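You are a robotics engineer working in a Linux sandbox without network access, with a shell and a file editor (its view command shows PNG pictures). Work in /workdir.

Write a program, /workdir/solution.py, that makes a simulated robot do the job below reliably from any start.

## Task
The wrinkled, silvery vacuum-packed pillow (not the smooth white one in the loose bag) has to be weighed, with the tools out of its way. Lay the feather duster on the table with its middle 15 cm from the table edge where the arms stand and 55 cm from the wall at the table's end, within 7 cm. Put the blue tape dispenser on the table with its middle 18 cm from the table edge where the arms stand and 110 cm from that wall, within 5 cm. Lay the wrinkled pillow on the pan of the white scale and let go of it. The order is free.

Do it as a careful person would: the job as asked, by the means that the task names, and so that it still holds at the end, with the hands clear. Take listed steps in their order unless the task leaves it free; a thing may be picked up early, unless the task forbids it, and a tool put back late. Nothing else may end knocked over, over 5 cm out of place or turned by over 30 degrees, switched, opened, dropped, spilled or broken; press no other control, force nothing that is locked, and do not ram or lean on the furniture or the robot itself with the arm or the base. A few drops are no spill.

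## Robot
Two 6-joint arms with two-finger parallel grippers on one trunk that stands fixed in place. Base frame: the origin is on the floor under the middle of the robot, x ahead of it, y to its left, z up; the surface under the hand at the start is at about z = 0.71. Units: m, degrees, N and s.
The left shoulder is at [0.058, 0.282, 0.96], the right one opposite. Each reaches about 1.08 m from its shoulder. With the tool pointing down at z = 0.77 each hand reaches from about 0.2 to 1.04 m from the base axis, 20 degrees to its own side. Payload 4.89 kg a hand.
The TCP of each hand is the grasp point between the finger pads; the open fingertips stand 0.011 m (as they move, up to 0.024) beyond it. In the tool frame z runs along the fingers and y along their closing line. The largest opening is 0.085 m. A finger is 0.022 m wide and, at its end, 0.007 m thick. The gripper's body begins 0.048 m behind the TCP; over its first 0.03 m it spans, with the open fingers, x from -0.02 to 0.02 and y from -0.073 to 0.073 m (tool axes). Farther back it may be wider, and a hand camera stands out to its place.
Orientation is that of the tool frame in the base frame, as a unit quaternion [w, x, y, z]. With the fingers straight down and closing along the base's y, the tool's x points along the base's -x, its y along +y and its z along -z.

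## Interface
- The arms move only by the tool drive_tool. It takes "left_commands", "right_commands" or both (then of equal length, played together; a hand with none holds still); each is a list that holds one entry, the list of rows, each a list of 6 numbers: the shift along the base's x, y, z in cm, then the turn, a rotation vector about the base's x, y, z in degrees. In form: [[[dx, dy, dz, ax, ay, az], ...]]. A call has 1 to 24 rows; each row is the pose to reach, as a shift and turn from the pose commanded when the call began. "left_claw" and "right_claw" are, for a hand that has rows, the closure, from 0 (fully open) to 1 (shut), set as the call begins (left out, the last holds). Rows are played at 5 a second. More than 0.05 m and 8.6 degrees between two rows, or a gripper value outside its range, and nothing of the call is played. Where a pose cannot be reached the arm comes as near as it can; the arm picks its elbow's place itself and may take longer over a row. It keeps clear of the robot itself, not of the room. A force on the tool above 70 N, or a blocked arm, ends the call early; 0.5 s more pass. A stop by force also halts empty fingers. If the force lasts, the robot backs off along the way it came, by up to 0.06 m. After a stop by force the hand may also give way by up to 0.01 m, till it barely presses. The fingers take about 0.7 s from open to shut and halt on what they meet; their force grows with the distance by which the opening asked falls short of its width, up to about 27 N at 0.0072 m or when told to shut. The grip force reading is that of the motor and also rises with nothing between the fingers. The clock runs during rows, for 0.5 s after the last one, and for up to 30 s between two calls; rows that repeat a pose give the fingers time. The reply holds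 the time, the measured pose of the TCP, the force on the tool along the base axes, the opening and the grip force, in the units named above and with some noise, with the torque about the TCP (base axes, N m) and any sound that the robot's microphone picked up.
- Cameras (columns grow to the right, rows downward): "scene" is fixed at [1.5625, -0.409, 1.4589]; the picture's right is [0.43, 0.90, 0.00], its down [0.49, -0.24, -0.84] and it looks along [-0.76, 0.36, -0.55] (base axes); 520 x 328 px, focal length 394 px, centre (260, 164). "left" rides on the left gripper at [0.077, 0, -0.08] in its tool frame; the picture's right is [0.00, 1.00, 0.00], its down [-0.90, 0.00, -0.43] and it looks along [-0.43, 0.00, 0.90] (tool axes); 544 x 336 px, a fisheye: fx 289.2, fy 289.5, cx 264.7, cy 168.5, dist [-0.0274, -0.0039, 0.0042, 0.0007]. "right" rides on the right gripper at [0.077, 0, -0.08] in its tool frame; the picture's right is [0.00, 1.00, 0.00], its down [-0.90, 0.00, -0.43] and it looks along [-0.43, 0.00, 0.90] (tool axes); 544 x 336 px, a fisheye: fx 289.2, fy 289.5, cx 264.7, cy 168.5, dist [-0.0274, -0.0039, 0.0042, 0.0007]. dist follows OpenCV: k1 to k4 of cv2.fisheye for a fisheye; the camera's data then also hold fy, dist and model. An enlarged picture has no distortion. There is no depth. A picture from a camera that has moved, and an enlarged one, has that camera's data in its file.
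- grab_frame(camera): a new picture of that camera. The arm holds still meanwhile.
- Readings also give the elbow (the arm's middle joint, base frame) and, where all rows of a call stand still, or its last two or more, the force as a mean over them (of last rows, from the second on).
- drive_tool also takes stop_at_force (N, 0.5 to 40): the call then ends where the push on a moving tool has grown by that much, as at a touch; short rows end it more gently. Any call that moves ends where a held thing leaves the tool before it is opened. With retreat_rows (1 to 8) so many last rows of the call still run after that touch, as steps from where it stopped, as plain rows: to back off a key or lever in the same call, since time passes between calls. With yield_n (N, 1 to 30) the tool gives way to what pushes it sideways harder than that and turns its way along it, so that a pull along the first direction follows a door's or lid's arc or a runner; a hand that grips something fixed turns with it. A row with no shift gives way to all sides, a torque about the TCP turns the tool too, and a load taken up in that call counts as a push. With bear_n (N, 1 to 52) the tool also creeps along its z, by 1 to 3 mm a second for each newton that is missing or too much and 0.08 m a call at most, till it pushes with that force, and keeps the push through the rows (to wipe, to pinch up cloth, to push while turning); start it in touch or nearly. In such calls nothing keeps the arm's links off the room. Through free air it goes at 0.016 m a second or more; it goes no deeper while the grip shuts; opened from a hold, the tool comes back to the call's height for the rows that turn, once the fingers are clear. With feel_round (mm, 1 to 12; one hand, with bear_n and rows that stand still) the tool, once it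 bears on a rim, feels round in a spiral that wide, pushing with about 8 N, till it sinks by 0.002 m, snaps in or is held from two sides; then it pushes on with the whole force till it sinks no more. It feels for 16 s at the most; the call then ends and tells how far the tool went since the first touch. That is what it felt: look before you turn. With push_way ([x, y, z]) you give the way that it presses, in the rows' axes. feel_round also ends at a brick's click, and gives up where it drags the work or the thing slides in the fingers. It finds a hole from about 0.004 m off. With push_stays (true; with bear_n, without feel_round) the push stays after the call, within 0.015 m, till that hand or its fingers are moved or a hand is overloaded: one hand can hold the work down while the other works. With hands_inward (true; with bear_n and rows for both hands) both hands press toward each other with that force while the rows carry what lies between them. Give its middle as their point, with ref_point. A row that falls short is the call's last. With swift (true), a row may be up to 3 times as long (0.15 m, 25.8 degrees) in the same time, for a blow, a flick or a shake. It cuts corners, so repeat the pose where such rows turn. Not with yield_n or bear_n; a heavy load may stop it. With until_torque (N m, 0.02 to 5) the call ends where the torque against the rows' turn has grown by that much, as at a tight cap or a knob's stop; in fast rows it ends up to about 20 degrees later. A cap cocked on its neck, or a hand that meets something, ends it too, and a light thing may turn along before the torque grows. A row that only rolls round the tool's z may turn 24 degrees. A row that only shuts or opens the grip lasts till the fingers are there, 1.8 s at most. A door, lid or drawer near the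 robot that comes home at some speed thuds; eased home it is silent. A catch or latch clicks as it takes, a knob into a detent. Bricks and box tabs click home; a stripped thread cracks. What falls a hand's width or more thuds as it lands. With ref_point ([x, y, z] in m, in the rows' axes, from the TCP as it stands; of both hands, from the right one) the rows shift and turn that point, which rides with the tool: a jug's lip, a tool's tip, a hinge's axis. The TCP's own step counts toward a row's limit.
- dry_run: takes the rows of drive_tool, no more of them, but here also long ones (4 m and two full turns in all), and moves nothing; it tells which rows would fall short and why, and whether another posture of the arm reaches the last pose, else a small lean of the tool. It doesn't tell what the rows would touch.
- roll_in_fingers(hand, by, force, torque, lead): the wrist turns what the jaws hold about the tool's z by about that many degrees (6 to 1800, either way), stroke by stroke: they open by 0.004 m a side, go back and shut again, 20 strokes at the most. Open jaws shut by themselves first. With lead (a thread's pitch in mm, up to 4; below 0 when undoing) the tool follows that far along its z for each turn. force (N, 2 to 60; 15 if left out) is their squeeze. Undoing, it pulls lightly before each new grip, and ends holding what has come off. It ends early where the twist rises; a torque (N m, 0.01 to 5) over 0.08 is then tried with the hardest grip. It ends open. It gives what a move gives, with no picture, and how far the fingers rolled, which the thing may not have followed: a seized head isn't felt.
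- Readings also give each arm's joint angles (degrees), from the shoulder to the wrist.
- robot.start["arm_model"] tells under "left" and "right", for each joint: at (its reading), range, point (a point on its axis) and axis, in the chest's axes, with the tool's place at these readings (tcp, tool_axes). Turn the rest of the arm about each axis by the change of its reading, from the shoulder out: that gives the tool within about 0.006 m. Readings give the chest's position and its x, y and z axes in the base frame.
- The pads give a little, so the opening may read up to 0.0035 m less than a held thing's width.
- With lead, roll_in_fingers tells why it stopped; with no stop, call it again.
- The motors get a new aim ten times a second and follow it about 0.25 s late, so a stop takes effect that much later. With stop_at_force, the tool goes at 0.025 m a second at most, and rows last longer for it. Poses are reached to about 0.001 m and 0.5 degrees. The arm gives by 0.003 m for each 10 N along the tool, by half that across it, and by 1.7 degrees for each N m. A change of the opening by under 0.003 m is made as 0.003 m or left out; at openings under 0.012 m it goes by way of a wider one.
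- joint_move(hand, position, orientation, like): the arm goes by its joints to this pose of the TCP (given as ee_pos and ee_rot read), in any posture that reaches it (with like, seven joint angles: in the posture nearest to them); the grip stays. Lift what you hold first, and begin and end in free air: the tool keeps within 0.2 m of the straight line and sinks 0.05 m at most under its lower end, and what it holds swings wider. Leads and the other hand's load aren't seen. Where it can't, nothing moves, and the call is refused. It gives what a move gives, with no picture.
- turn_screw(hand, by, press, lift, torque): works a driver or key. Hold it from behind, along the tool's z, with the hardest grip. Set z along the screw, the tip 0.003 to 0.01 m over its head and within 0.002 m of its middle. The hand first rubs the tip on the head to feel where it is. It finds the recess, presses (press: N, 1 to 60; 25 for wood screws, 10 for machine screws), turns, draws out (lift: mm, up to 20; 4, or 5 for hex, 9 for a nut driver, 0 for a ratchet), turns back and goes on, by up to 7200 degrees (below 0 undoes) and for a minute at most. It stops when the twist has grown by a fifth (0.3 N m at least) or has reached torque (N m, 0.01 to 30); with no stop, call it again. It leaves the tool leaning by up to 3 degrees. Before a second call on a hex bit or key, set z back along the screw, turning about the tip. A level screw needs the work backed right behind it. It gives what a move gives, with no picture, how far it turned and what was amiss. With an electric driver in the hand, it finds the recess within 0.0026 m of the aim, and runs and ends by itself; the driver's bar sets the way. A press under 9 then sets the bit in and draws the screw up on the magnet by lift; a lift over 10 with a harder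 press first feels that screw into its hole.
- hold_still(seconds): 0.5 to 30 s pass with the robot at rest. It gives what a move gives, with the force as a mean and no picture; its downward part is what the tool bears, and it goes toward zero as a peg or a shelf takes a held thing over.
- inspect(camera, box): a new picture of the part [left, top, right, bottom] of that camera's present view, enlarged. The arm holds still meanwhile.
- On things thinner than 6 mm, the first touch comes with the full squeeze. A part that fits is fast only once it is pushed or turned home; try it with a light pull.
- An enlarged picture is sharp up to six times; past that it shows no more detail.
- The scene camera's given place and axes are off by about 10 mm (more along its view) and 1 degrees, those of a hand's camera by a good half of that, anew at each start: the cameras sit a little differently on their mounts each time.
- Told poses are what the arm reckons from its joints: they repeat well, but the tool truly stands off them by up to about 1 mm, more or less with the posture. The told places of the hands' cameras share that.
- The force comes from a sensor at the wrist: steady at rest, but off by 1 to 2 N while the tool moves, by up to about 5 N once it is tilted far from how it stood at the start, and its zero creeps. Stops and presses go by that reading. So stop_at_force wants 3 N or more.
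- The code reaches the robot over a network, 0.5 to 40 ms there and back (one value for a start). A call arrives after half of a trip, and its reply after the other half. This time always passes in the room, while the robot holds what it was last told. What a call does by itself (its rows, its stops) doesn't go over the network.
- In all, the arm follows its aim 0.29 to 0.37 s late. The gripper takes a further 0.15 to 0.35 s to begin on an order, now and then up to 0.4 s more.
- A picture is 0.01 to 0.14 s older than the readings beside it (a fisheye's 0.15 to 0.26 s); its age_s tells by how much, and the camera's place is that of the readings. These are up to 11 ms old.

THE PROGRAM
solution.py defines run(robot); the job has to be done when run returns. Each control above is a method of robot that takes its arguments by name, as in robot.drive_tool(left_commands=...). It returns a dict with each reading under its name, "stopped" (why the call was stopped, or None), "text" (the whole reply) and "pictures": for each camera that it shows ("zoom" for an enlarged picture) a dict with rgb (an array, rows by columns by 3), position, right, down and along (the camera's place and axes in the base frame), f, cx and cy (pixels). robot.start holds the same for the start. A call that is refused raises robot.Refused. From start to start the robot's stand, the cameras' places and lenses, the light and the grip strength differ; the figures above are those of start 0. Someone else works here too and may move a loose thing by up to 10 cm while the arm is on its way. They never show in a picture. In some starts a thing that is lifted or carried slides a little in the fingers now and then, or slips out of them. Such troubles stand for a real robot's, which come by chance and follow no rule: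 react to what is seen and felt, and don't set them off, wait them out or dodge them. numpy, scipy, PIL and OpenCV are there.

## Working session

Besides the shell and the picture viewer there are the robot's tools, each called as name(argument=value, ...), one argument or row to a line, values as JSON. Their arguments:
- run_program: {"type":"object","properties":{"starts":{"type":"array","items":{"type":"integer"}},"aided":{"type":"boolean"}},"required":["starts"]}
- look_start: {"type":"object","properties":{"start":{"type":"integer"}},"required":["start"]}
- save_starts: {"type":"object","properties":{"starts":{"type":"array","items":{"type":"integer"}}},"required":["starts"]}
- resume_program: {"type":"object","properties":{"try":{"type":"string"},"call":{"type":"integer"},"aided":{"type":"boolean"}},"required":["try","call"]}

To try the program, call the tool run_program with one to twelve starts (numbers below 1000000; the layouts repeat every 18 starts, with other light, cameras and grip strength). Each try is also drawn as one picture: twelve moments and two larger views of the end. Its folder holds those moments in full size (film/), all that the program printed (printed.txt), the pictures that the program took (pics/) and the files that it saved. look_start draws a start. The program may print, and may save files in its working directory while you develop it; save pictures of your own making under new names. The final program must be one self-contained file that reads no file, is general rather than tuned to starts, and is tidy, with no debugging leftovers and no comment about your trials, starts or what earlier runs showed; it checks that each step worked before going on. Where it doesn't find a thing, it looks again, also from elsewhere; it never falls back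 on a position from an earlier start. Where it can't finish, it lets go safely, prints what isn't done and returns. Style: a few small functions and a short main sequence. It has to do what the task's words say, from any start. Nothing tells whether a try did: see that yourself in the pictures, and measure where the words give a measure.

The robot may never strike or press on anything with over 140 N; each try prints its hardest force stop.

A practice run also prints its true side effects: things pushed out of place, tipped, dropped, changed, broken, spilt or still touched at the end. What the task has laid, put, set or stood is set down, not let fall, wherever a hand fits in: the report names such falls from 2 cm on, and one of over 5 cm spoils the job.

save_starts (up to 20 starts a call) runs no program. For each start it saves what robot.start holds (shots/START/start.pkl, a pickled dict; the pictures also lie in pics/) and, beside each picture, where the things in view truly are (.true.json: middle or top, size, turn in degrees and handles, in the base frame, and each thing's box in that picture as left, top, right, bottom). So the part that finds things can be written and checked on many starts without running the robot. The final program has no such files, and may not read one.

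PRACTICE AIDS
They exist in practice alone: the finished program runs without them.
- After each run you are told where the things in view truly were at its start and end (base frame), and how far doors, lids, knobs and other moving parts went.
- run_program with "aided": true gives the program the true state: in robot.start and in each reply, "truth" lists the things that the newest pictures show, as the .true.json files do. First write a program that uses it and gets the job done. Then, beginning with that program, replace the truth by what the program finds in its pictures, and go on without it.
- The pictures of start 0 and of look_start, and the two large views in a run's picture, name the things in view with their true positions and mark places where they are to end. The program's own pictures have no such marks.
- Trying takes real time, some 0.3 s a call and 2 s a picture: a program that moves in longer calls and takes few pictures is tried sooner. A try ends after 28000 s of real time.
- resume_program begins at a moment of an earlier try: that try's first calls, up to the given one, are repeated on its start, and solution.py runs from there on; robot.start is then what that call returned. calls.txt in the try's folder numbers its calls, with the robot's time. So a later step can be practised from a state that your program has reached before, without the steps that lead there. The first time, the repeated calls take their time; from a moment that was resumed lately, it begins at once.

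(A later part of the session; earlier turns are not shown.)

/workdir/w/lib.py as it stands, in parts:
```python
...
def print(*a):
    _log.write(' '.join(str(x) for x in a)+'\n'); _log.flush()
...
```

run_program(
  starts=[4217,18904,53381,97042,160775,248113,371950,455629,590306,702847,836491,981234],
)

```text
start 4217: the program ran to its end; ended at 187 s after 118 calls; force stops 0; side effects: none; picture: runs/035_start4217/film.png
truly, at the start (base frame, m): feather duster middle [0.98, 0.386, 0.727], turned -170.0 degrees; packing table back strip top [0.365, -0.25, 0.71], turned 90.0 degrees; tape dispenser middle [0.586, -0.152, 0.758], turned 90.0 degrees; vacuum-packed pillow middle [0.92, -0.059, 0.74]; parcel scale pan top [0.618, -0.15, 0.728], turned -90.0 degrees; tape brake middle [0.622, -0.189, 0.758], turned to -0.0 degrees (shut 0.0, open 2.0); packing tape roll middle [0.55, 0.3, 0.734], turned 90.0 degrees; packing tape roll middle [0.618, -0.15, 0.758], turned to 0.0 degrees (shut 0.0, open 360.0); parcel scale tare button middle [0.514, -0.205, 0.729], slid to -0.0 (shut 0.0, open 0.002); parcel scale middle [0.6, -0.15, 0.719], turned -90.0 degrees; shipping label middle [0.55, 0.14, 0.71], turned -98.0 degrees; packing tape roll middle [0.555, 0.44, 0.734], turned 90.0 degrees; bag bundle middle [0.819, 0.548, 0.78]
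truly, at the end (base frame, m): feather duster middle [0.379, 0.058, 0.727], turned -88.0 degrees; packing table back strip top [0.365, -0.25, 0.71], turned 90.0 degrees; tape dispenser middle [0.417, -0.502, 0.74], turned 95.0 degrees; vacuum-packed pillow middle [0.623, -0.137, 0.756]; parcel scale pan top [0.618, -0.15, 0.728], turned -90.0 degrees; packing tape roll middle [0.449, -0.498, 0.74], turned to -3.8 degrees (shut 0.0, open 360.0); tape brake middle [0.457, -0.536, 0.74], turned to -0.0 degrees (shut 0.0, open 2.0); packing tape roll middle [0.55, 0.3, 0.734], turned 90.0 degrees; packing tape roll middle [0.555, 0.44, 0.734], turned 90.0 degrees; shipping label middle [0.55, 0.14, 0.71], turned -98.0 degrees; parcel scale tare button middle [0.514, -0.205, 0.729], slid to -0.0 (shut 0.0, open 0.002)
truly, parts that move: tape brake turns from 0 (shut) to 2 (open) degrees: -0 at the start, -0 to -0 on the way, -0 at the end; packing tape roll turns from 0 (shut) to 360 (open) degrees: 0 at the start, 0 to 0 on the way, 0 at the end; parcel scale tare button slides from 0 (shut) to 2 (open) mm: -0 at the start, -0 to -0 on the way, -0 at the end; packing tape roll turns from 0 (shut) to 360 (open) degrees: -1.7 at the start, -1.7 to -1.7 on the way, -1.7 at the end; packing tape roll turns from 0 (shut) to 360 (open) degrees: -1.7 at the start, -1.7 to -1.7 on the way, -1.7 at the end; packing tape roll turns from 0 (shut) to 360 (open) degrees: -3.7 at the start, -3.7 to -3.7 on the way, -3.7 at the end; packing tape roll turns from 0 (shut) to 360 (open) degrees: -3.8 at the start, -3.8 to -3.8 on the way, -3.8 at the end; packing tape roll turns from 0 (shut) to 360 (open) degrees: -3.8 at the start, -3.8 to -3.8 on the way, -3.8 at the end

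start 18904: the program ran to its end; ended at 184 s after 118 calls; force stops 0; side effects: none; picture: runs/035_start18904/film.png
truly, at the start (base frame, m): feather duster middle [0.98, 0.436, 0.727], turned -170.0 degrees; packing table back strip top [0.365, -0.2, 0.71], turned 90.0 degrees; tape dispenser middle [0.586, -0.102, 0.758], turned 90.0 degrees; vacuum-packed pillow middle [0.92, -0.009, 0.74]; parcel scale pan top [0.618, -0.1, 0.728], turned -90.0 degrees; packing tape roll middle [0.55, 0.35, 0.734], turned 90.0 degrees; tape brake middle [0.622, -0.139, 0.758], turned to -0.0 degrees (shut 0.0, open 2.0); packing tape roll middle [0.618, -0.1, 0.758], turned to 0.0 degrees (shut 0.0, open 360.0); packing tape roll middle [0.555, 0.49, 0.734], turned 90.0 degrees; parcel scale tare button middle [0.514, -0.155, 0.729], slid to -0.0 (shut 0.0, open 0.002); shipping label middle [0.55, 0.19, 0.71], turned -98.0 degrees; parcel scale middle [0.6, -0.1, 0.719], turned -90.0 degrees; bag bundle middle [0.819, 0.598, 0.78]
truly, at the end (base frame, m): feather duster middle [0.378, 0.109, 0.727], turned -90.0 degrees; packing table back strip top [0.365, -0.2, 0.71], turned 90.0 degrees; tape dispenser middle [0.42, -0.457, 0.74], turned 96.0 degrees; vacuum-packed pillow middle [0.624, -0.086, 0.756]; parcel scale pan top [0.618, -0.1, 0.728], turned -90.0 degrees; packing tape roll middle [0.452, -0.452, 0.74], turned to -2.7 degrees (shut 0.0, open 360.0); tape brake middle [0.46, -0.49, 0.74], turned to -0.0 degrees (shut 0.0, open 2.0); packing tape roll middle [0.55, 0.35, 0.734], turned 90.0 degrees; shipping label middle [0.55, 0.19, 0.71], turned -98.0 degrees; packing tape roll middle [0.555, 0.49, 0.734], turned 90.0 degrees
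truly, parts that move: tape brake turns from 0 (shut) to 2 (open) degrees: -0 at the start, -0 to -0 on the way, -0 at the end; packing tape roll turns from 0 (shut) to 360 (open) degrees: 0 at the start, 0 to 0 on the way, 0 at the end; parcel scale tare button slides from 0 (shut) to 2 (open) mm: -0 at the start, -0 to -0 on the way, -0 at the end; packing tape roll turns from 0 (shut) to 360 (open) degrees: -2.4 at the start, -2.4 to -2.4 on the way, -2.4 at the end; packing tape roll turns from 0 (shut) to 360 (open) degrees: -2.4 at the start, -2.4 to -2.4 on the way, -2.4 at the end; packing tape roll turns from 0 (shut) to 360 (open) degrees: -2.6 at the start, -2.6 to -2.6 on the way, -2.6 at the end; packing tape roll turns from 0 (shut) to 360 (open) degrees: -2.7 at the start, -2.7 to -2.7 on the way, -2.7 at the end; packing tape roll turns from 0 (shut) to 360 (open) degrees: -2.7 at the start, -2.7 to -2.7 on the way, -2.7 at the end

start 53381: the program ran to its end; ended at 188 s after 118 calls; force stops 0; side effects: none; picture: runs/035_start53381/film.png
truly, at the start (base frame, m): feather duster middle [1.03, 0.486, 0.727], turned -170.0 degrees; packing table back strip top [0.415, -0.15, 0.71], turned 90.0 degrees; tape dispenser middle [0.636, -0.052, 0.758], turned 90.0 degrees; vacuum-packed pillow middle [0.97, 0.041, 0.74]; parcel scale pan top [0.668, -0.05, 0.728], turned -90.0 degrees; tape brake middle [0.672, -0.089, 0.758], turned to -0.0 degrees (shut 0.0, open 2.0); packing tape roll middle [0.668, -0.05, 0.758], turned to 0.0 degrees (shut 0.0, open 360.0); parcel scale tare button middle [0.564, -0.105, 0.729], slid to -0.0 (shut 0.0, open 0.002); packing tape roll middle [0.6, 0.4, 0.734], turned 90.0 degrees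; parcel scale middle [0.65, -0.05, 0.719], turned -90.0 degrees; shipping label middle [0.6, 0.24, 0.71], turned -98.0 degrees; packing tape roll middle [0.605, 0.54, 0.734], turned 90.0 degrees
truly, at the end (base frame, m): feather duster middle [0.434, 0.147, 0.727], turned -92.0 degrees; packing table back strip top [0.415, -0.15, 0.71], turned 90.0 degrees; tape dispenser middle [0.463, -0.414, 0.74], turned 94.0 degrees; vacuum-packed pillow middle [0.674, -0.039, 0.756]; parcel scale pan top [0.668, -0.05, 0.728], turned -90.0 degrees; packing tape roll middle [0.495, -0.409, 0.74], turned to -2.6 degrees (shut 0.0, open 360.0); tape brake middle [0.502, -0.448, 0.74], turned to -0.0 degrees (shut 0.0, open 2.0); packing tape roll middle [0.6, 0.4, 0.734], turned 90.0 degrees; shipping label middle [0.6, 0.24, 0.71], turned -98.0 degrees
truly, parts that move: tape brake turns from 0 (shut) to 2 (open) degrees: -0 at the start, -0 to -0 on the way, -0 at the end; packing tape roll turns from 0 (shut) to 360 (open) degrees: 0 at the start, 0 to 0 on the way, 0 at the end; parcel scale tare button slides from 0 (shut) to 2 (open) mm: -0 at the start, -0 to -0 on the way, -0 at the end; packing tape roll turns from 0 (shut) to 360 (open) degrees: -2.2 at the start, -2.2 to -2.2 on the way, -2.2 at the end; packing tape roll turns from 0 (shut) to 360 (open) degrees: -2.2 at the start, -2.2 to -2.2 on the way, -2.2 at the end; packing tape roll turns from 0 (shut) to 360 (open) degrees: -2.2 at the start, -2.2 to -2.2 on the way, -2.2 at the end; packing tape roll turns from 0 (shut) to 360 (open) degrees: -2.4 at the start, -2.4 to -2.4 on the way, -2.4 at the end; packing tape roll turns from 0 (shut) to 360 (open) degrees: -2.5 at the start, -2.6 to -2.5 on the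 way, -2.6 at the end

start 97042: the program ran to its end; ended at 190 s after 121 calls; force stops 0; side effects: none; picture: runs/035_start97042/film.png
truly, at the start (base frame, m): feather duster middle [0.98, 0.436, 0.727], turned -170.0 degrees; packing table back strip top [0.365, -0.2, 0.71], turned 90.0 degrees; tape dispenser middle [0.586, -0.102, 0.758], turned 90.0 degrees; vacuum-packed pillow middle [0.92, -0.009, 0.74]; parcel scale pan top [0.618, -0.1, 0.728], turned -90.0 degrees; packing tape roll middle [0.55, 0.35, 0.734], turned 90.0 degrees; shipping label middle [0.55, 0.19, 0.71], turned -98.0 degrees; packing tape roll middle [0.555, 0.49, 0.734], turned 90.0 degrees; tape brake middle [0.622, -0.139, 0.758], turned to -0.0 degrees (shut 0.0, open 2.0); packing tape roll middle [0.618, -0.1, 0.758], turned to 0.0 degrees (shut 0.0, open 360.0); parcel scale tare button middle [0.514, -0.155, 0.729], slid to -0.0 (shut 0.0, open 0.002); parcel scale middle [0.6, -0.1, 0.719], turned -90.0 degrees; bag bundle middle [0.819, 0.598, 0.78]
truly, at the end (base frame, m): feather duster middle [0.38, 0.108, 0.727], turned -90.0 degrees; packing table back strip top [0.365, -0.2, 0.71], turned 90.0 degrees; tape dispenser middle [0.423, -0.457, 0.74], turned 97.0 degrees; vacuum-packed pillow middle [0.624, -0.097, 0.756]; parcel scale pan top [0.618, -0.1, 0.728], turned -90.0 degrees; packing tape roll middle [0.455, -0.452, 0.74], turned to -3.2 degrees (shut 0.0, open 360.0); tape brake middle [0.464, -0.49, 0.74], turned to -0.0 degrees (shut 0.0, open 2.0); packing tape roll middle [0.55, 0.35, 0.734], turned 90.0 degrees; shipping label middle [0.55, 0.19, 0.71], turned -98.0 degrees; packing tape roll middle [0.555, 0.49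, 0.734], turned 90.0 degrees
truly, parts that move: tape brake turns from 0 (shut) to 2 (open) degrees: -0 at the start, -0 to -0 on the way, -0 at the end; packing tape roll turns from 0 (shut) to 360 (open) degrees: 0 at the start, 0 to 0 on the way, 0 at the end; parcel scale tare button slides from 0 (shut) to 2 (open) mm: -0 at the start, -0 to -0 on the way, -0 at the end; packing tape roll turns from 0 (shut) to 360 (open) degrees: -2.9 at the start, -2.9 to -2.9 on the way, -2.9 at the end; packing tape roll turns from 0 (shut) to 360 (open) degrees: -2.9 at the start, -2.9 to -2.9 on the way, -2.9 at the end; packing tape roll turns from 0 (shut) to 360 (open) degrees: -3.1 at the start, -3.1 to -3.1 on the way, -3.1 at the end; packing tape roll turns from 0 (shut) to 360 (open) degrees: -3.2 at the start, -3.2 to -3.2 on the way, -3.2 at the end; packing tape roll turns from 0 (shut) to 360 (open) degrees: -3.2 at the start, -3.2 to -3.2 on the way, -3.2 at the end

start 160775: the program ran to its end; ended at 182 s after 118 calls; force stops 0; side effects: none; picture: runs/035_start160775/film.png
truly, at the start (base frame, m): feather duster middle [0.98, 0.436, 0.727], turned -170.0 degrees; packing table back strip top [0.365, -0.2, 0.71], turned 90.0 degrees; tape dispenser middle [0.586, -0.102, 0.758], turned 90.0 degrees; vacuum-packed pillow middle [0.92, -0.009, 0.74]; parcel scale pan top [0.618, -0.1, 0.728], turned -90.0 degrees; tape brake middle [0.622, -0.139, 0.758], turned to -0.0 degrees (shut 0.0, open 2.0); packing tape roll middle [0.618, -0.1, 0.758], turned to 0.0 degrees (shut 0.0, open 360.0); packing tape roll middle [0.55, 0.35, 0.734], turned 90.0 degrees; parcel scale middle [0.6, -0.1, 0.719], turned -90.0 degrees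; parcel scale tare button middle [0.514, -0.155, 0.729], slid to -0.0 (shut 0.0, open 0.002); shipping label middle [0.55, 0.19, 0.71], turned -98.0 degrees; packing tape roll middle [0.555, 0.49, 0.734], turned 90.0 degrees; bag bundle middle [0.819, 0.598, 0.78]
truly, at the end (base frame, m): feather duster middle [0.383, 0.098, 0.727], turned -91.0 degrees; packing table back strip top [0.365, -0.2, 0.71], turned 90.0 degrees; tape dispenser middle [0.411, -0.456, 0.74], turned 88.0 degrees; vacuum-packed pillow middle [0.627, -0.096, 0.756]; parcel scale pan top [0.618, -0.1, 0.728], turned -90.0 degrees; packing tape roll middle [0.443, -0.456, 0.74], turned to -0.4 degrees (shut 0.0, open 360.0); tape brake middle [0.446, -0.495, 0.74], turned to -0.0 degrees (shut 0.0, open 2.0); packing tape roll middle [0.55, 0.35, 0.734], turned 90.0 degrees; shipping label middle [0.55, 0.19, 0.71], turned -98.0 degrees; packing tape roll middle [0.555, 0.49, 0.734], turned 90.0 degrees
truly, parts that move: tape brake turns from 0 (shut) to 2 (open) degrees: -0 at the start, -0 to -0 on the way, -0 at the end; packing tape roll turns from 0 (shut) to 360 (open) degrees: 0 at the start, 0 to 0 on the way, 0 at the end; parcel scale tare button slides from 0 (shut) to 2 (open) mm: -0 at the start, -0 to -0 on the way, -0 at the end; packing tape roll turns from 0 (shut) to 360 (open) degrees: -0.1 at the start, -0.1 to -0.1 on the way, -0.1 at the end; packing tape roll turns from 0 (shut) to 360 (open) degrees: -0.1 at the start, -0.1 to -0.1 on the way, -0.1 at the end; packing tape roll turns from 0 (shut) to 360 (open) degrees: -0.3 at the start, -0.3 to -0.3 on the way, -0.3 at the end; packing tape roll turns from 0 (shut) to 360 (open) degrees: -0.3 at the start,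 -0.3 to -0.3 on the way, -0.3 at the end; packing tape roll turns from 0 (shut) to 360 (open) degrees: -0.4 at the start, -0.4 to -0.4 on the way, -0.4 at the end

start 248113: the program ran to its end; ended at 181 s after 118 calls; force stops 0; side effects: none; picture: runs/035_start248113/film.png
truly, at the start (base frame, m): feather duster middle [0.98, 0.486, 0.727], turned -170.0 degrees; packing table back strip top [0.365, -0.15, 0.71], turned 90.0 degrees; tape dispenser middle [0.586, -0.052, 0.758], turned 90.0 degrees; vacuum-packed pillow middle [0.92, 0.041, 0.74]; parcel scale pan top [0.618, -0.05, 0.728], turned -90.0 degrees; tape brake middle [0.622, -0.089, 0.758], turned to -0.0 degrees (shut 0.0, open 2.0); packing tape roll middle [0.618, -0.05, 0.758], turned to 0.0 degrees (shut 0.0, open 360.0); parcel scale tare button middle [0.514, -0.105, 0.729], slid to -0.0 (shut 0.0, open 0.002); parcel scale middle [0.6, -0.05, 0.719], turned -90.0 degrees; packing tape roll middle [0.555, 0.54, 0.734], turned 90.0 degrees; packing tape roll middle [0.55, 0.4, 0.734], turned 90.0 degrees; shipping label middle [0.55, 0.24, 0.71], turned -98.0 degrees
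truly, at the end (base frame, m): feather duster middle [0.386, 0.146, 0.727], turned -91.0 degrees; packing table back strip top [0.365, -0.15, 0.71], turned 90.0 degrees; tape dispenser middle [0.418, -0.406, 0.74], turned 88.0 degrees; vacuum-packed pillow middle [0.627, -0.049, 0.756]; parcel scale pan top [0.618, -0.05, 0.728], turned -90.0 degrees; packing tape roll middle [0.45, -0.405, 0.74], turned to -1.9 degrees (shut 0.0, open 360.0); tape brake middle [0.453, -0.445, 0.74], turned to -0.0 degrees (shut 0.0, open 2.0); packing tape roll middle [0.55, 0.4, 0.734], turned 90.0 degrees; shipping label middle [0.55, 0.24, 0.71], turned -98.0 degrees
truly, parts that move: tape brake turns from 0 (shut) to 2 (open) degrees: -0 at the start, -0 to -0 on the way, -0 at the end; packing tape roll turns from 0 (shut) to 360 (open) degrees: 0 at the start, 0 to 0 on the way, 0 at the end; parcel scale tare button slides from 0 (shut) to 2 (open) mm: -0 at the start, -0 to -0 on the way, -0 at the end; packing tape roll turns from 0 (shut) to 360 (open) degrees: -1.9 at the start, -1.9 to -1.9 on the way, -1.9 at the end; packing tape roll turns from 0 (shut) to 360 (open) degrees: -1.9 at the start, -1.9 to -1.9 on the way, -1.9 at the end; packing tape roll turns from 0 (shut) to 360 (open) degrees: -1.9 at the start, -1.9 to -1.9 on the way, -1.9 at the end; packing tape roll turns from 0 (shut) to 360 (open) degrees: -1.9 at the start, -1.9 to -1.9 on the way, -1.9 at the end; packing tape roll turns from 0 (shut) to 360 (open) degrees: -1.9 at the start, -1.9 to -1.9 on the way, -1.9 at the end

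start 371950: the program ran to its end; ended at 203 s after 130 calls; force stops 0; side effects: none; picture: runs/035_start371950/film.png
truly, at the start (base frame, m): feather duster middle [1.03, 0.486, 0.727], turned -170.0 degrees; packing table back strip top [0.415, -0.15, 0.71], turned 90.0 degrees; tape dispenser middle [0.636, -0.052, 0.758], turned 90.0 degrees; vacuum-packed pillow middle [0.97, 0.041, 0.74]; parcel scale pan top [0.668, -0.05, 0.728], turned -90.0 degrees; parcel scale tare button middle [0.564, -0.105, 0.729], slid to -0.0 (shut 0.0, open 0.002); tape brake middle [0.672, -0.089, 0.758], turned to -0.0 degrees (shut 0.0, open 2.0); packing tape roll middle [0.668, -0.05, 0.758], turned to 0.0 degrees (shut 0.0, open 360.0); parcel scale middle [0.65, -0.05, 0.719], turned -90.0 degrees; packing tape roll middle [0.605, 0.54, 0.734], turned 90.0 degrees; packing tape roll middle [0.6, 0.4, 0.734], turned 90.0 degrees
truly, at the end (base frame, m): feather duster middle [0.443, 0.128, 0.727], turned -94.0 degrees; packing table back strip top [0.415, -0.15, 0.71], turned 90.0 degrees; tape dispenser middle [0.461, -0.417, 0.74], turned 86.0 degrees; vacuum-packed pillow middle [0.663, -0.039, 0.756]; parcel scale pan top [0.668, -0.05, 0.728], turned -90.0 degrees; packing tape roll middle [0.494, -0.418, 0.74], turned to -0.0 degrees (shut 0.0, open 360.0); tape brake middle [0.495, -0.457, 0.74], turned to -0.0 degrees (shut 0.0, open 2.0); packing tape roll middle [0.6, 0.4, 0.734], turned 90.0 degrees; shipping label middle [0.6, 0.24, 0.71], turned -98.0 degrees
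truly, parts that move: parcel scale tare button slides from 0 (shut) to 2 (open) mm: -0 at the start, -0 to -0 on the way, -0 at the end; tape brake turns from 0 (shut) to 2 (open) degrees: -0 at the start, -0 to -0 on the way, -0 at the end; packing tape roll turns from 0 (shut) to 360 (open) degrees: 0 at the start, 0 to 0 on the way, 0 at the end; packing tape roll turns from 0 (shut) to 360 (open) degrees: 0 at the start, 0 to 0 on the way, 0 at the end; packing tape roll turns from 0 (shut) to 360 (open) degrees: 0 at the start, 0 to 0 on the way, 0 at the end; packing tape roll turns from 0 (shut) to 360 (open) degrees: -0 at the start, -0 to -0 on the way, -0 at the end; packing tape roll turns from 0 (shut) to 360 (open) degrees: -0 at the start, -0 to -0 on the way, -0 at the end; packing tape roll turns from 0 (shut) to 360 (open) degrees: -0 at the start, -0 to -0 on the way, -0 at the end

start 455629: the program ran to its end; ended at 188 s after 118 calls; force stops 0; side effects: none; picture: runs/035_start455629/film.png
truly, at the start (base frame, m): feather duster middle [1.03, 0.386, 0.727], turned -170.0 degrees; packing table back strip top [0.415, -0.25, 0.71], turned 90.0 degrees; tape dispenser middle [0.636, -0.152, 0.758], turned 90.0 degrees; vacuum-packed pillow middle [0.97, -0.059, 0.74]; parcel scale pan top [0.668, -0.15, 0.728], turned -90.0 degrees; tape brake middle [0.672, -0.189, 0.758], turned to -0.0 degrees (shut 0.0, open 2.0); packing tape roll middle [0.668, -0.15, 0.758], turned to 0.0 degrees (shut 0.0, open 360.0); parcel scale tare button middle [0.564, -0.205, 0.729], slid to -0.0 (shut 0.0, open 0.002); parcel scale middle [0.65, -0.15, 0.719], turned -90.0 degrees; packing tape roll middle [0.605, 0.44, 0.734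], turned 90.0 degrees
truly, at the end (base frame, m): feather duster middle [0.436, 0.045, 0.727], turned -91.0 degrees; packing table back strip top [0.415, -0.25, 0.71], turned 90.0 degrees; tape dispenser middle [0.467, -0.505, 0.74], turned 88.0 degrees; vacuum-packed pillow middle [0.68, -0.147, 0.756]; parcel scale pan top [0.668, -0.15, 0.728], turned -90.0 degrees; packing tape roll middle [0.499, -0.504, 0.74], turned to -0.5 degrees (shut 0.0, open 360.0); tape brake middle [0.502, -0.543, 0.74], turned to -0.0 degrees (shut 0.0, open 2.0); packing tape roll middle [0.6, 0.3, 0.734], turned 90.0 degrees; packing tape roll middle [0.605, 0.44, 0.734], turned 90.0 degrees; parcel scale tare button middle [0.564, -0.205, 0.729], slid to -0.0 (shut 0.0, open 0.002); shipping label middle [0.6, 0.14, 0.71], turned -98.0 degrees
truly, parts that move: tape brake turns from 0 (shut) to 2 (open) degrees: -0 at the start, -0 to -0 on the way, -0 at the end; packing tape roll turns from 0 (shut) to 360 (open) degrees: 0 at the start, 0 to 0 on the way, 0 at the end; parcel scale tare button slides from 0 (shut) to 2 (open) mm: -0 at the start, -0 to -0 on the way, -0 at the end; packing tape roll turns from 0 (shut) to 360 (open) degrees: -0.2 at the start, -0.2 to -0.2 on the way, -0.2 at the end; packing tape roll turns from 0 (shut) to 360 (open) degrees: -0.2 at the start, -0.2 to -0.2 on the way, -0.2 at the end; packing tape roll turns from 0 (shut) to 360 (open) degrees: -0.4 at the start, -0.4 to -0.4 on the way, -0.4 at the end; packing tape roll turns from 0 (shut) to 360 (open) degrees: -0.5 at the start, -0.5 to -0.5 on the way, -0.5 at the end; packing tape roll turns from 0 (shut) to 360 (open) degrees: -0.5 at the start, -0.5 to -0.5 on the way, -0.5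 at the end

start 590306: the program ran to its end; ended at 185 s after 118 calls; force stops 0; side effects: none; picture: runs/035_start590306/film.png
truly, at the start (base frame, m): feather duster middle [1.03, 0.486, 0.727], turned -170.0 degrees; packing table back strip top [0.415, -0.15, 0.71], turned 90.0 degrees; tape dispenser middle [0.636, -0.052, 0.758], turned 90.0 degrees; vacuum-packed pillow middle [0.97, 0.041, 0.74]; parcel scale pan top [0.668, -0.05, 0.728], turned -90.0 degrees; packing tape roll middle [0.6, 0.4, 0.734], turned 90.0 degrees; parcel scale tare button middle [0.564, -0.105, 0.729], slid to -0.0 (shut 0.0, open 0.002); tape brake middle [0.672, -0.089, 0.758], turned to -0.0 degrees (shut 0.0, open 2.0); shipping label middle [0.6, 0.24, 0.71], turned -98.0 degrees; packing tape roll middle [0.668, -0.05, 0.758], turned to 0.0 degrees (shut 0.0, open 360.0); parcel scale middle [0.65, -0.05, 0.719], turned -90.0 degrees; packing tape roll middle [0.605, 0.54, 0.734], turned 90.0 degrees
truly, at the end (base frame, m): feather duster middle [0.431, 0.146, 0.727], turned -91.0 degrees; packing table back strip top [0.415, -0.15, 0.71], turned 90.0 degrees; tape dispenser middle [0.467, -0.411, 0.74], turned 91.0 degrees; vacuum-packed pillow middle [0.68, -0.048, 0.756]; parcel scale pan top [0.668, -0.05, 0.728], turned -90.0 degrees; packing tape roll middle [0.499, -0.409, 0.74], turned to -2.1 degrees (shut 0.0, open 360.0); tape brake middle [0.504, -0.448, 0.74], turned to -0.0 degrees (shut 0.0, open 2.0); packing tape roll middle [0.6, 0.4, 0.734], turned 90.0 degrees; shipping label middle [0.6, 0.24, 0.71], turned -98.0 degrees
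truly, parts that move: parcel scale tare button slides from 0 (shut) to 2 (open) mm: -0 at the start, -0 to -0 on the way, -0 at the end; tape brake turns from 0 (shut) to 2 (open) degrees: -0 at the start, -0 to -0 on the way, -0 at the end; packing tape roll turns from 0 (shut) to 360 (open) degrees: 0 at the start, 0 to 0 on the way, 0 at the end; packing tape roll turns from 0 (shut) to 360 (open) degrees: 0 at the start, -2.1 to 0 on the way, -2.1 at the end; packing tape roll turns from 0 (shut) to 360 (open) degrees: -1.9 at the start, -1.9 to -1.8 on the way, -1.8 at the end; packing tape roll turns from 0 (shut) to 360 (open) degrees: -1.9 at the start, -1.9 to -1.9 on the way, -1.9 at the end; packing tape roll turns from 0 (shut) to 360 (open) degrees: -2.1 at the start, -2.1 to -2.1 on the way, -2.1 at the end; packing tape roll turns from 0 (shut) to 360 (open) degrees: -2.1 at the start, -2.1 to -2.1 on the way, -2.1 at the end

start 702847: the program ran to its end; ended at 187 s after 118 calls; force stops 0; side effects: none; picture: runs/035_start702847/film.png
truly, at the start (base frame, m): feather duster middle [0.98, 0.486, 0.727], turned -170.0 degrees; packing table back strip top [0.365, -0.15, 0.71], turned 90.0 degrees; tape dispenser middle [0.586, -0.052, 0.758], turned 90.0 degrees; vacuum-packed pillow middle [0.92, 0.041, 0.74]; parcel scale pan top [0.618, -0.05, 0.728], turned -90.0 degrees; tape brake middle [0.622, -0.089, 0.758], turned to -0.0 degrees (shut 0.0, open 2.0); packing tape roll middle [0.618, -0.05, 0.758], turned to 0.0 degrees (shut 0.0, open 360.0); parcel scale tare button middle [0.514, -0.105, 0.729], slid to -0.0 (shut 0.0, open 0.002); parcel scale middle [0.6, -0.05, 0.719], turned -90.0 degrees;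 packing tape roll middle [0.555, 0.54, 0.734], turned 90.0 degrees; packing tape roll middle [0.55, 0.4, 0.734], turned 90.0 degrees
truly, at the end (base frame, m): feather duster middle [0.371, 0.156, 0.727], turned -92.0 degrees; packing table back strip top [0.365, -0.15, 0.71], turned 90.0 degrees; tape dispenser middle [0.409, -0.408, 0.74], turned 88.0 degrees; vacuum-packed pillow middle [0.633, -0.046, 0.756]; parcel scale pan top [0.618, -0.05, 0.728], turned -90.0 degrees; packing tape roll middle [0.441, -0.408, 0.74], turned to -0.1 degrees (shut 0.0, open 360.0); tape brake middle [0.444, -0.447, 0.74], turned to -0.0 degrees (shut 0.0, open 2.0); packing tape roll middle [0.55, 0.4, 0.734], turned 90.0 degrees; shipping label middle [0.55, 0.24, 0.71], turned -98.0 degrees
truly, parts that move: tape brake turns from 0 (shut) to 2 (open) degrees: -0 at the start, -0 to -0 on the way, -0 at the end; packing tape roll turns from 0 (shut) to 360 (open) degrees: 0 at the start, 0 to 0 on the way, 0 at the end; parcel scale tare button slides from 0 (shut) to 2 (open) mm: -0 at the start, -0 to -0 on the way, -0 at the end; packing tape roll turns from 0 (shut) to 360 (open) degrees: 0 at the start, -0.1 to 0 on the way, -0.1 at the end; packing tape roll turns from 0 (shut) to 360 (open) degrees: -0.1 at the start, -0.1 to -0.1 on the way, -0.1 at the end; packing tape roll turns from 0 (shut) to 360 (open) degrees: -0.1 at the start, -0.1 to -0.1 on the way, -0.1 at the end; packing tape roll turns from 0 (shut) to 360 (open) degrees: -0.1 at the start, -0.1 to -0.1 on the way, -0.1 at the end; packing tape roll turns from 0 (shut) to 360 (open) degrees: -0.1 at the start, -0.1 to -0.1 on the way, -0.1 at the end

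start 836491: the program ran to its end; ended at 196 s after 121 calls; force stops 0; side effects: none; picture: runs/035_start836491/film.png
truly, at the start (base frame, m): feather duster middle [1.03, 0.386, 0.727], turned -170.0 degrees; packing table back strip top [0.415, -0.25, 0.71], turned 90.0 degrees; tape dispenser middle [0.636, -0.152, 0.758], turned 90.0 degrees; vacuum-packed pillow middle [0.97, -0.059, 0.74]; parcel scale pan top [0.668, -0.15, 0.728], turned -90.0 degrees; tape brake middle [0.672, -0.189, 0.758], turned to -0.0 degrees (shut 0.0, open 2.0); packing tape roll middle [0.668, -0.15, 0.758], turned to 0.0 degrees (shut 0.0, open 360.0); parcel scale tare button middle [0.564, -0.205, 0.729], slid to -0.0 (shut 0.0, open 0.002); parcel scale middle [0.65, -0.15, 0.719], turned -90.0 degrees; packing tape roll middle [0.605, 0.44, 0.734], turned 90.0 degrees; packing tape roll middle [0.6, 0.3, 0.734], turned 90.0 degrees
truly, at the end (base frame, m): feather duster middle [0.434, 0.054, 0.727], turned -88.0 degrees; packing table back strip top [0.415, -0.25, 0.71], turned 90.0 degrees; tape dispenser middle [0.46, -0.496, 0.74], turned 88.0 degrees; vacuum-packed pillow middle [0.679, -0.15, 0.756]; parcel scale pan top [0.668, -0.15, 0.728], turned -90.0 degrees; packing tape roll middle [0.493, -0.496, 0.74], turned to -0.5 degrees (shut 0.0, open 360.0); tape brake middle [0.496, -0.535, 0.74], turned to -0.0 degrees (shut 0.0, open 2.0); packing tape roll middle [0.6, 0.3, 0.734], turned 90.0 degrees; packing tape roll middle [0.605, 0.44, 0.734], turned 90.0 degrees; parcel scale tare button middle [0.564, -0.205, 0.729], slid to -0.0 (shut 0.0, open 0.002); shipping label middle [0.6, 0.14, 0.71], turned -98.0 degrees
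truly, parts that move: tape brake turns from 0 (shut) to 2 (open) degrees: -0 at the start, -0 to -0 on the way, -0 at the end; packing tape roll turns from 0 (shut) to 360 (open) degrees: 0 at the start, 0 to 0 on the way, 0 at the end; parcel scale tare button slides from 0 (shut) to 2 (open) mm: -0 at the start, -0 to -0 on the way, -0 at the end; packing tape roll turns from 0 (shut) to 360 (open) degrees: -0.2 at the start, -0.2 to -0.2 on the way, -0.2 at the end; packing tape roll turns from 0 (shut) to 360 (open) degrees: -0.2 at the start, -0.2 to -0.2 on the way, -0.2 at the end; packing tape roll turns from 0 (shut) to 360 (open) degrees: -0.5 at the start, -0.5 to -0.5 on the way, -0.5 at the end; packing tape roll turns from 0 (shut) to 360 (open) degrees: -0.5 at the start, -0.5 to -0.5 on the way, -0.5 at the end; packing tape roll turns from 0 (shut) to 360 (open) degrees: -0.5 at the start, -0.5 to -0.5 on the way, -0.5 at the end

start 981234: the program ran to its end; ended at 188 s after 118 calls; force stops 0; side effects: none; picture: runs/035_start981234/film.png
truly, at the start (base frame, m): feather duster middle [0.98, 0.386, 0.727], turned -170.0 degrees; packing table back strip top [0.365, -0.25, 0.71], turned 90.0 degrees; tape dispenser middle [0.586, -0.152, 0.758], turned 90.0 degrees; vacuum-packed pillow middle [0.92, -0.059, 0.74]; parcel scale pan top [0.618, -0.15, 0.728], turned -90.0 degrees; tape brake middle [0.622, -0.189, 0.758], turned to -0.0 degrees (shut 0.0, open 2.0); packing tape roll middle [0.618, -0.15, 0.758], turned to 0.0 degrees (shut 0.0, open 360.0); parcel scale tare button middle [0.514, -0.205, 0.729], slid to -0.0 (shut 0.0, open 0.002); parcel scale middle [0.6, -0.15, 0.719], turned -90.0 degrees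; packing tape roll middle [0.555, 0.44, 0.734], turned 90.0 degrees; packing tape roll middle [0.55, 0.3, 0.734], turned 90.0 degrees
truly, at the end (base frame, m): feather duster middle [0.38, 0.046, 0.727], turned -87.0 degrees; packing table back strip top [0.365, -0.25, 0.71], turned 90.0 degrees; tape dispenser middle [0.41, -0.514, 0.74], turned 95.0 degrees; vacuum-packed pillow middle [0.627, -0.139, 0.756]; parcel scale pan top [0.618, -0.15, 0.728], turned -90.0 degrees; packing tape roll middle [0.443, -0.509, 0.74], turned to -3.0 degrees (shut 0.0, open 360.0); packing tape roll middle [0.55, 0.3, 0.734], turned 90.0 degrees; tape brake middle [0.45, -0.547, 0.74], turned to -0.0 degrees (shut 0.0, open 2.0); packing tape roll middle [0.555, 0.44, 0.734], turned 90.0 degrees; shipping label middle [0.55, 0.14, 0.71], turned -98.0 degrees; parcel scale tare button middle [0.514, -0.205, 0.729], slid to -0.0 (shut 0.0, open 0.002)
truly, parts that move: tape brake turns from 0 (shut) to 2 (open) degrees: -0 at the start, -0 to -0 on the way, -0 at the end; packing tape roll turns from 0 (shut) to 360 (open) degrees: 0 at the start, 0 to 0 on the way, 0 at the end; parcel scale tare button slides from 0 (shut) to 2 (open) mm: -0 at the start, -0 to -0 on the way, -0 at the end; packing tape roll turns from 0 (shut) to 360 (open) degrees: -2.6 at the start, -2.6 to -2.5 on the way, -2.5 at the end; packing tape roll turns from 0 (shut) to 360 (open) degrees: -2.6 at the start, -2.6 to -2.6 on the way, -2.6 at the end; packing tape roll turns from 0 (shut) to 360 (open) degrees: -2.8 at the start, -2.8 to -2.8 on the way, -2.8 at the end; packing tape roll turns from 0 (shut) to 360 (open) degrees: -2.8 at the start, -2.8 to -2.8 on the way, -2.8 at the end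; packing tape roll turns from 0 (shut) to 360 (open) degrees: -2.9 at the start, -3 to -2.9 on the way, -3 at the end
```

```bash
cd /workdir && python3 - <<'E'
import numpy as np
R={4217:((0.618,-0.15),(0.379,0.058),(0.417,-0.502),(0.623,-0.137)),
18904:((0.618,-0.1),(0.378,0.109),(0.42,-0.457),(0.624,-0.086)),
53381:((0.668,-0.05),(0.434,0.147),(0.463,-0.414),(0.674,-0.039)),
97042:((0.618,-0.1),(0.38,0.108),(0.423,-0.457),(0.624,-0.097)),
160775:((0.618,-0.1),(0.383,0.098),(0.411,-0.456),(0.627,-0.096)),
248113:((0.618,-0.05),(0.386,0.146),(0.418,-0.406),(0.627,-0.049)),
371950:((0.668,-0.05),(0.443,0.128),(0.461,-0.417),(0.663,-0.039)),
455629:((0.668,-0.15),(0.436,0.045),(0.467,-0.505),(0.68,-0.147)),
590306:((0.668,-0.05),(0.431,0.146),(0.467,-0.411),(0.68,-0.048)),
702847:((0.618,-0.05),(0.371,0.156),(0.409,-0.408),(0.633,-0.046)),
836491:((0.668,-0.15),(0.434,0.054),(0.46,-0.496),(0.679,-0.15)),
981234:((0.618,-0.15),(0.38,0.046),(0.41,-0.514),(0.627,-0.139))}
for k,(pan,du,di,pi) in R.items():
    o=np.array(pan)-[0.618,-0.15]
    s=''.join('G' if 'grab_frame' in l else 'h' if 'hold_still' in l else 'd' for l in open(f'runs/035_start{k}/calls.txt'))
    print(k,'duster %.1f  dispenser %.1f  pillow %.1f cm'%tuple(100*np.linalg.norm(np.array(a)-b) for a,b in((du,o+[0.385,0.05]),(di,o+[0.415,-0.5]),(pi,np.array(pan)))),
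      'tool carries',s.count('ddhGddhddhddhddhG'),'pillow carries',s.count('GGddhhG'),'printed',repr(open(f'runs/035_start{k}/printed.txt').read()))
E
md5sum solution.py w/main.py; ls runs/035_start371950/film
```

```text
4217 duster 1.0  dispenser 0.3  pillow 1.4 cm tool carries 2 pillow carries 1 printed ''
18904 duster 1.1  dispenser 0.9  pillow 1.5 cm tool carries 2 pillow carries 1 printed ''
53381 duster 0.3  dispenser 1.4  pillow 1.3 cm tool carries 2 pillow carries 1 printed ''
97042 duster 0.9  dispenser 1.1  pillow 0.7 cm tool carries 2 pillow carries 1 printed ''
160775 duster 0.3  dispenser 0.7  pillow 1.0 cm tool carries 2 pillow carries 1 printed ''
248113 duster 0.4  dispenser 0.7  pillow 0.9 cm tool carries 2 pillow carries 1 printed ''
371950 duster 2.3  dispenser 1.7  pillow 1.2 cm tool carries 2 pillow carries 1 printed ''
455629 duster 0.5  dispenser 0.5  pillow 1.2 cm tool carries 2 pillow carries 1 printed ''
590306 duster 0.6  dispenser 1.1  pillow 1.2 cm tool carries 2 pillow carries 1 printed ''
702847 duster 1.5  dispenser 1.0  pillow 1.6 cm tool carries 2 pillow carries 1 printed ''
836491 duster 0.4  dispenser 0.6  pillow 1.1 cm tool carries 2 pillow carries 1 printed ''
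981234 duster 0.6  dispenser 1.5  pillow 1.4 cm tool carries 2 pillow carries 1 printed ''
be0363e46540ca06da820fb38060b899  solution.py
be0363e46540ca06da820fb38060b899  w/main.py
00_0s.png
01_19s.png
02_32s.png
03_51s.png
04_70s.png
05_88s.png
06_100s.png
07_123s.png
08_139s.png
09_159s.png
10_179s.png
11_203s.png
```

View /workdir/runs/035_start371950/film.png

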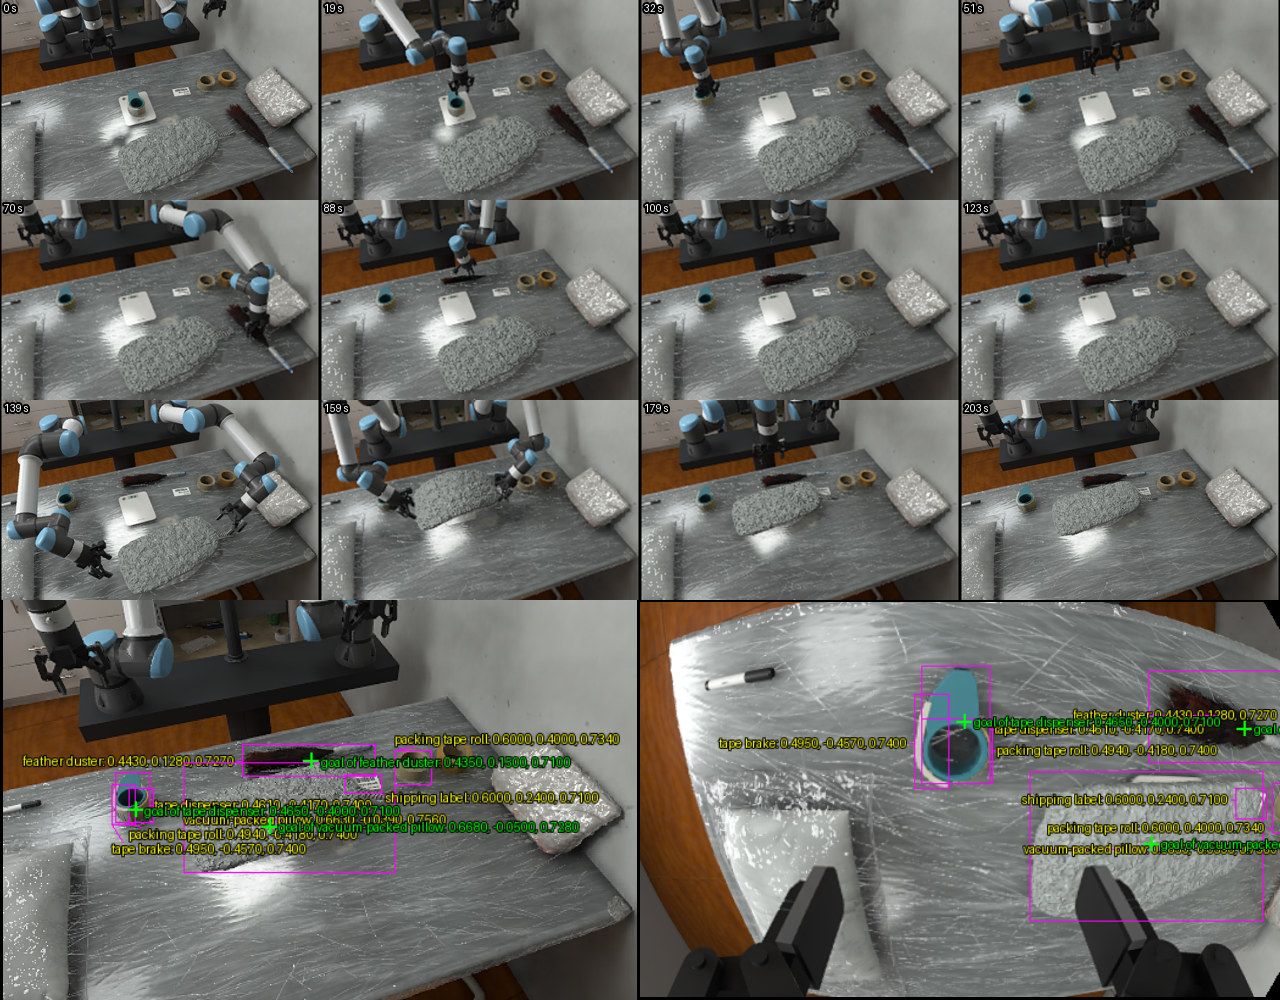

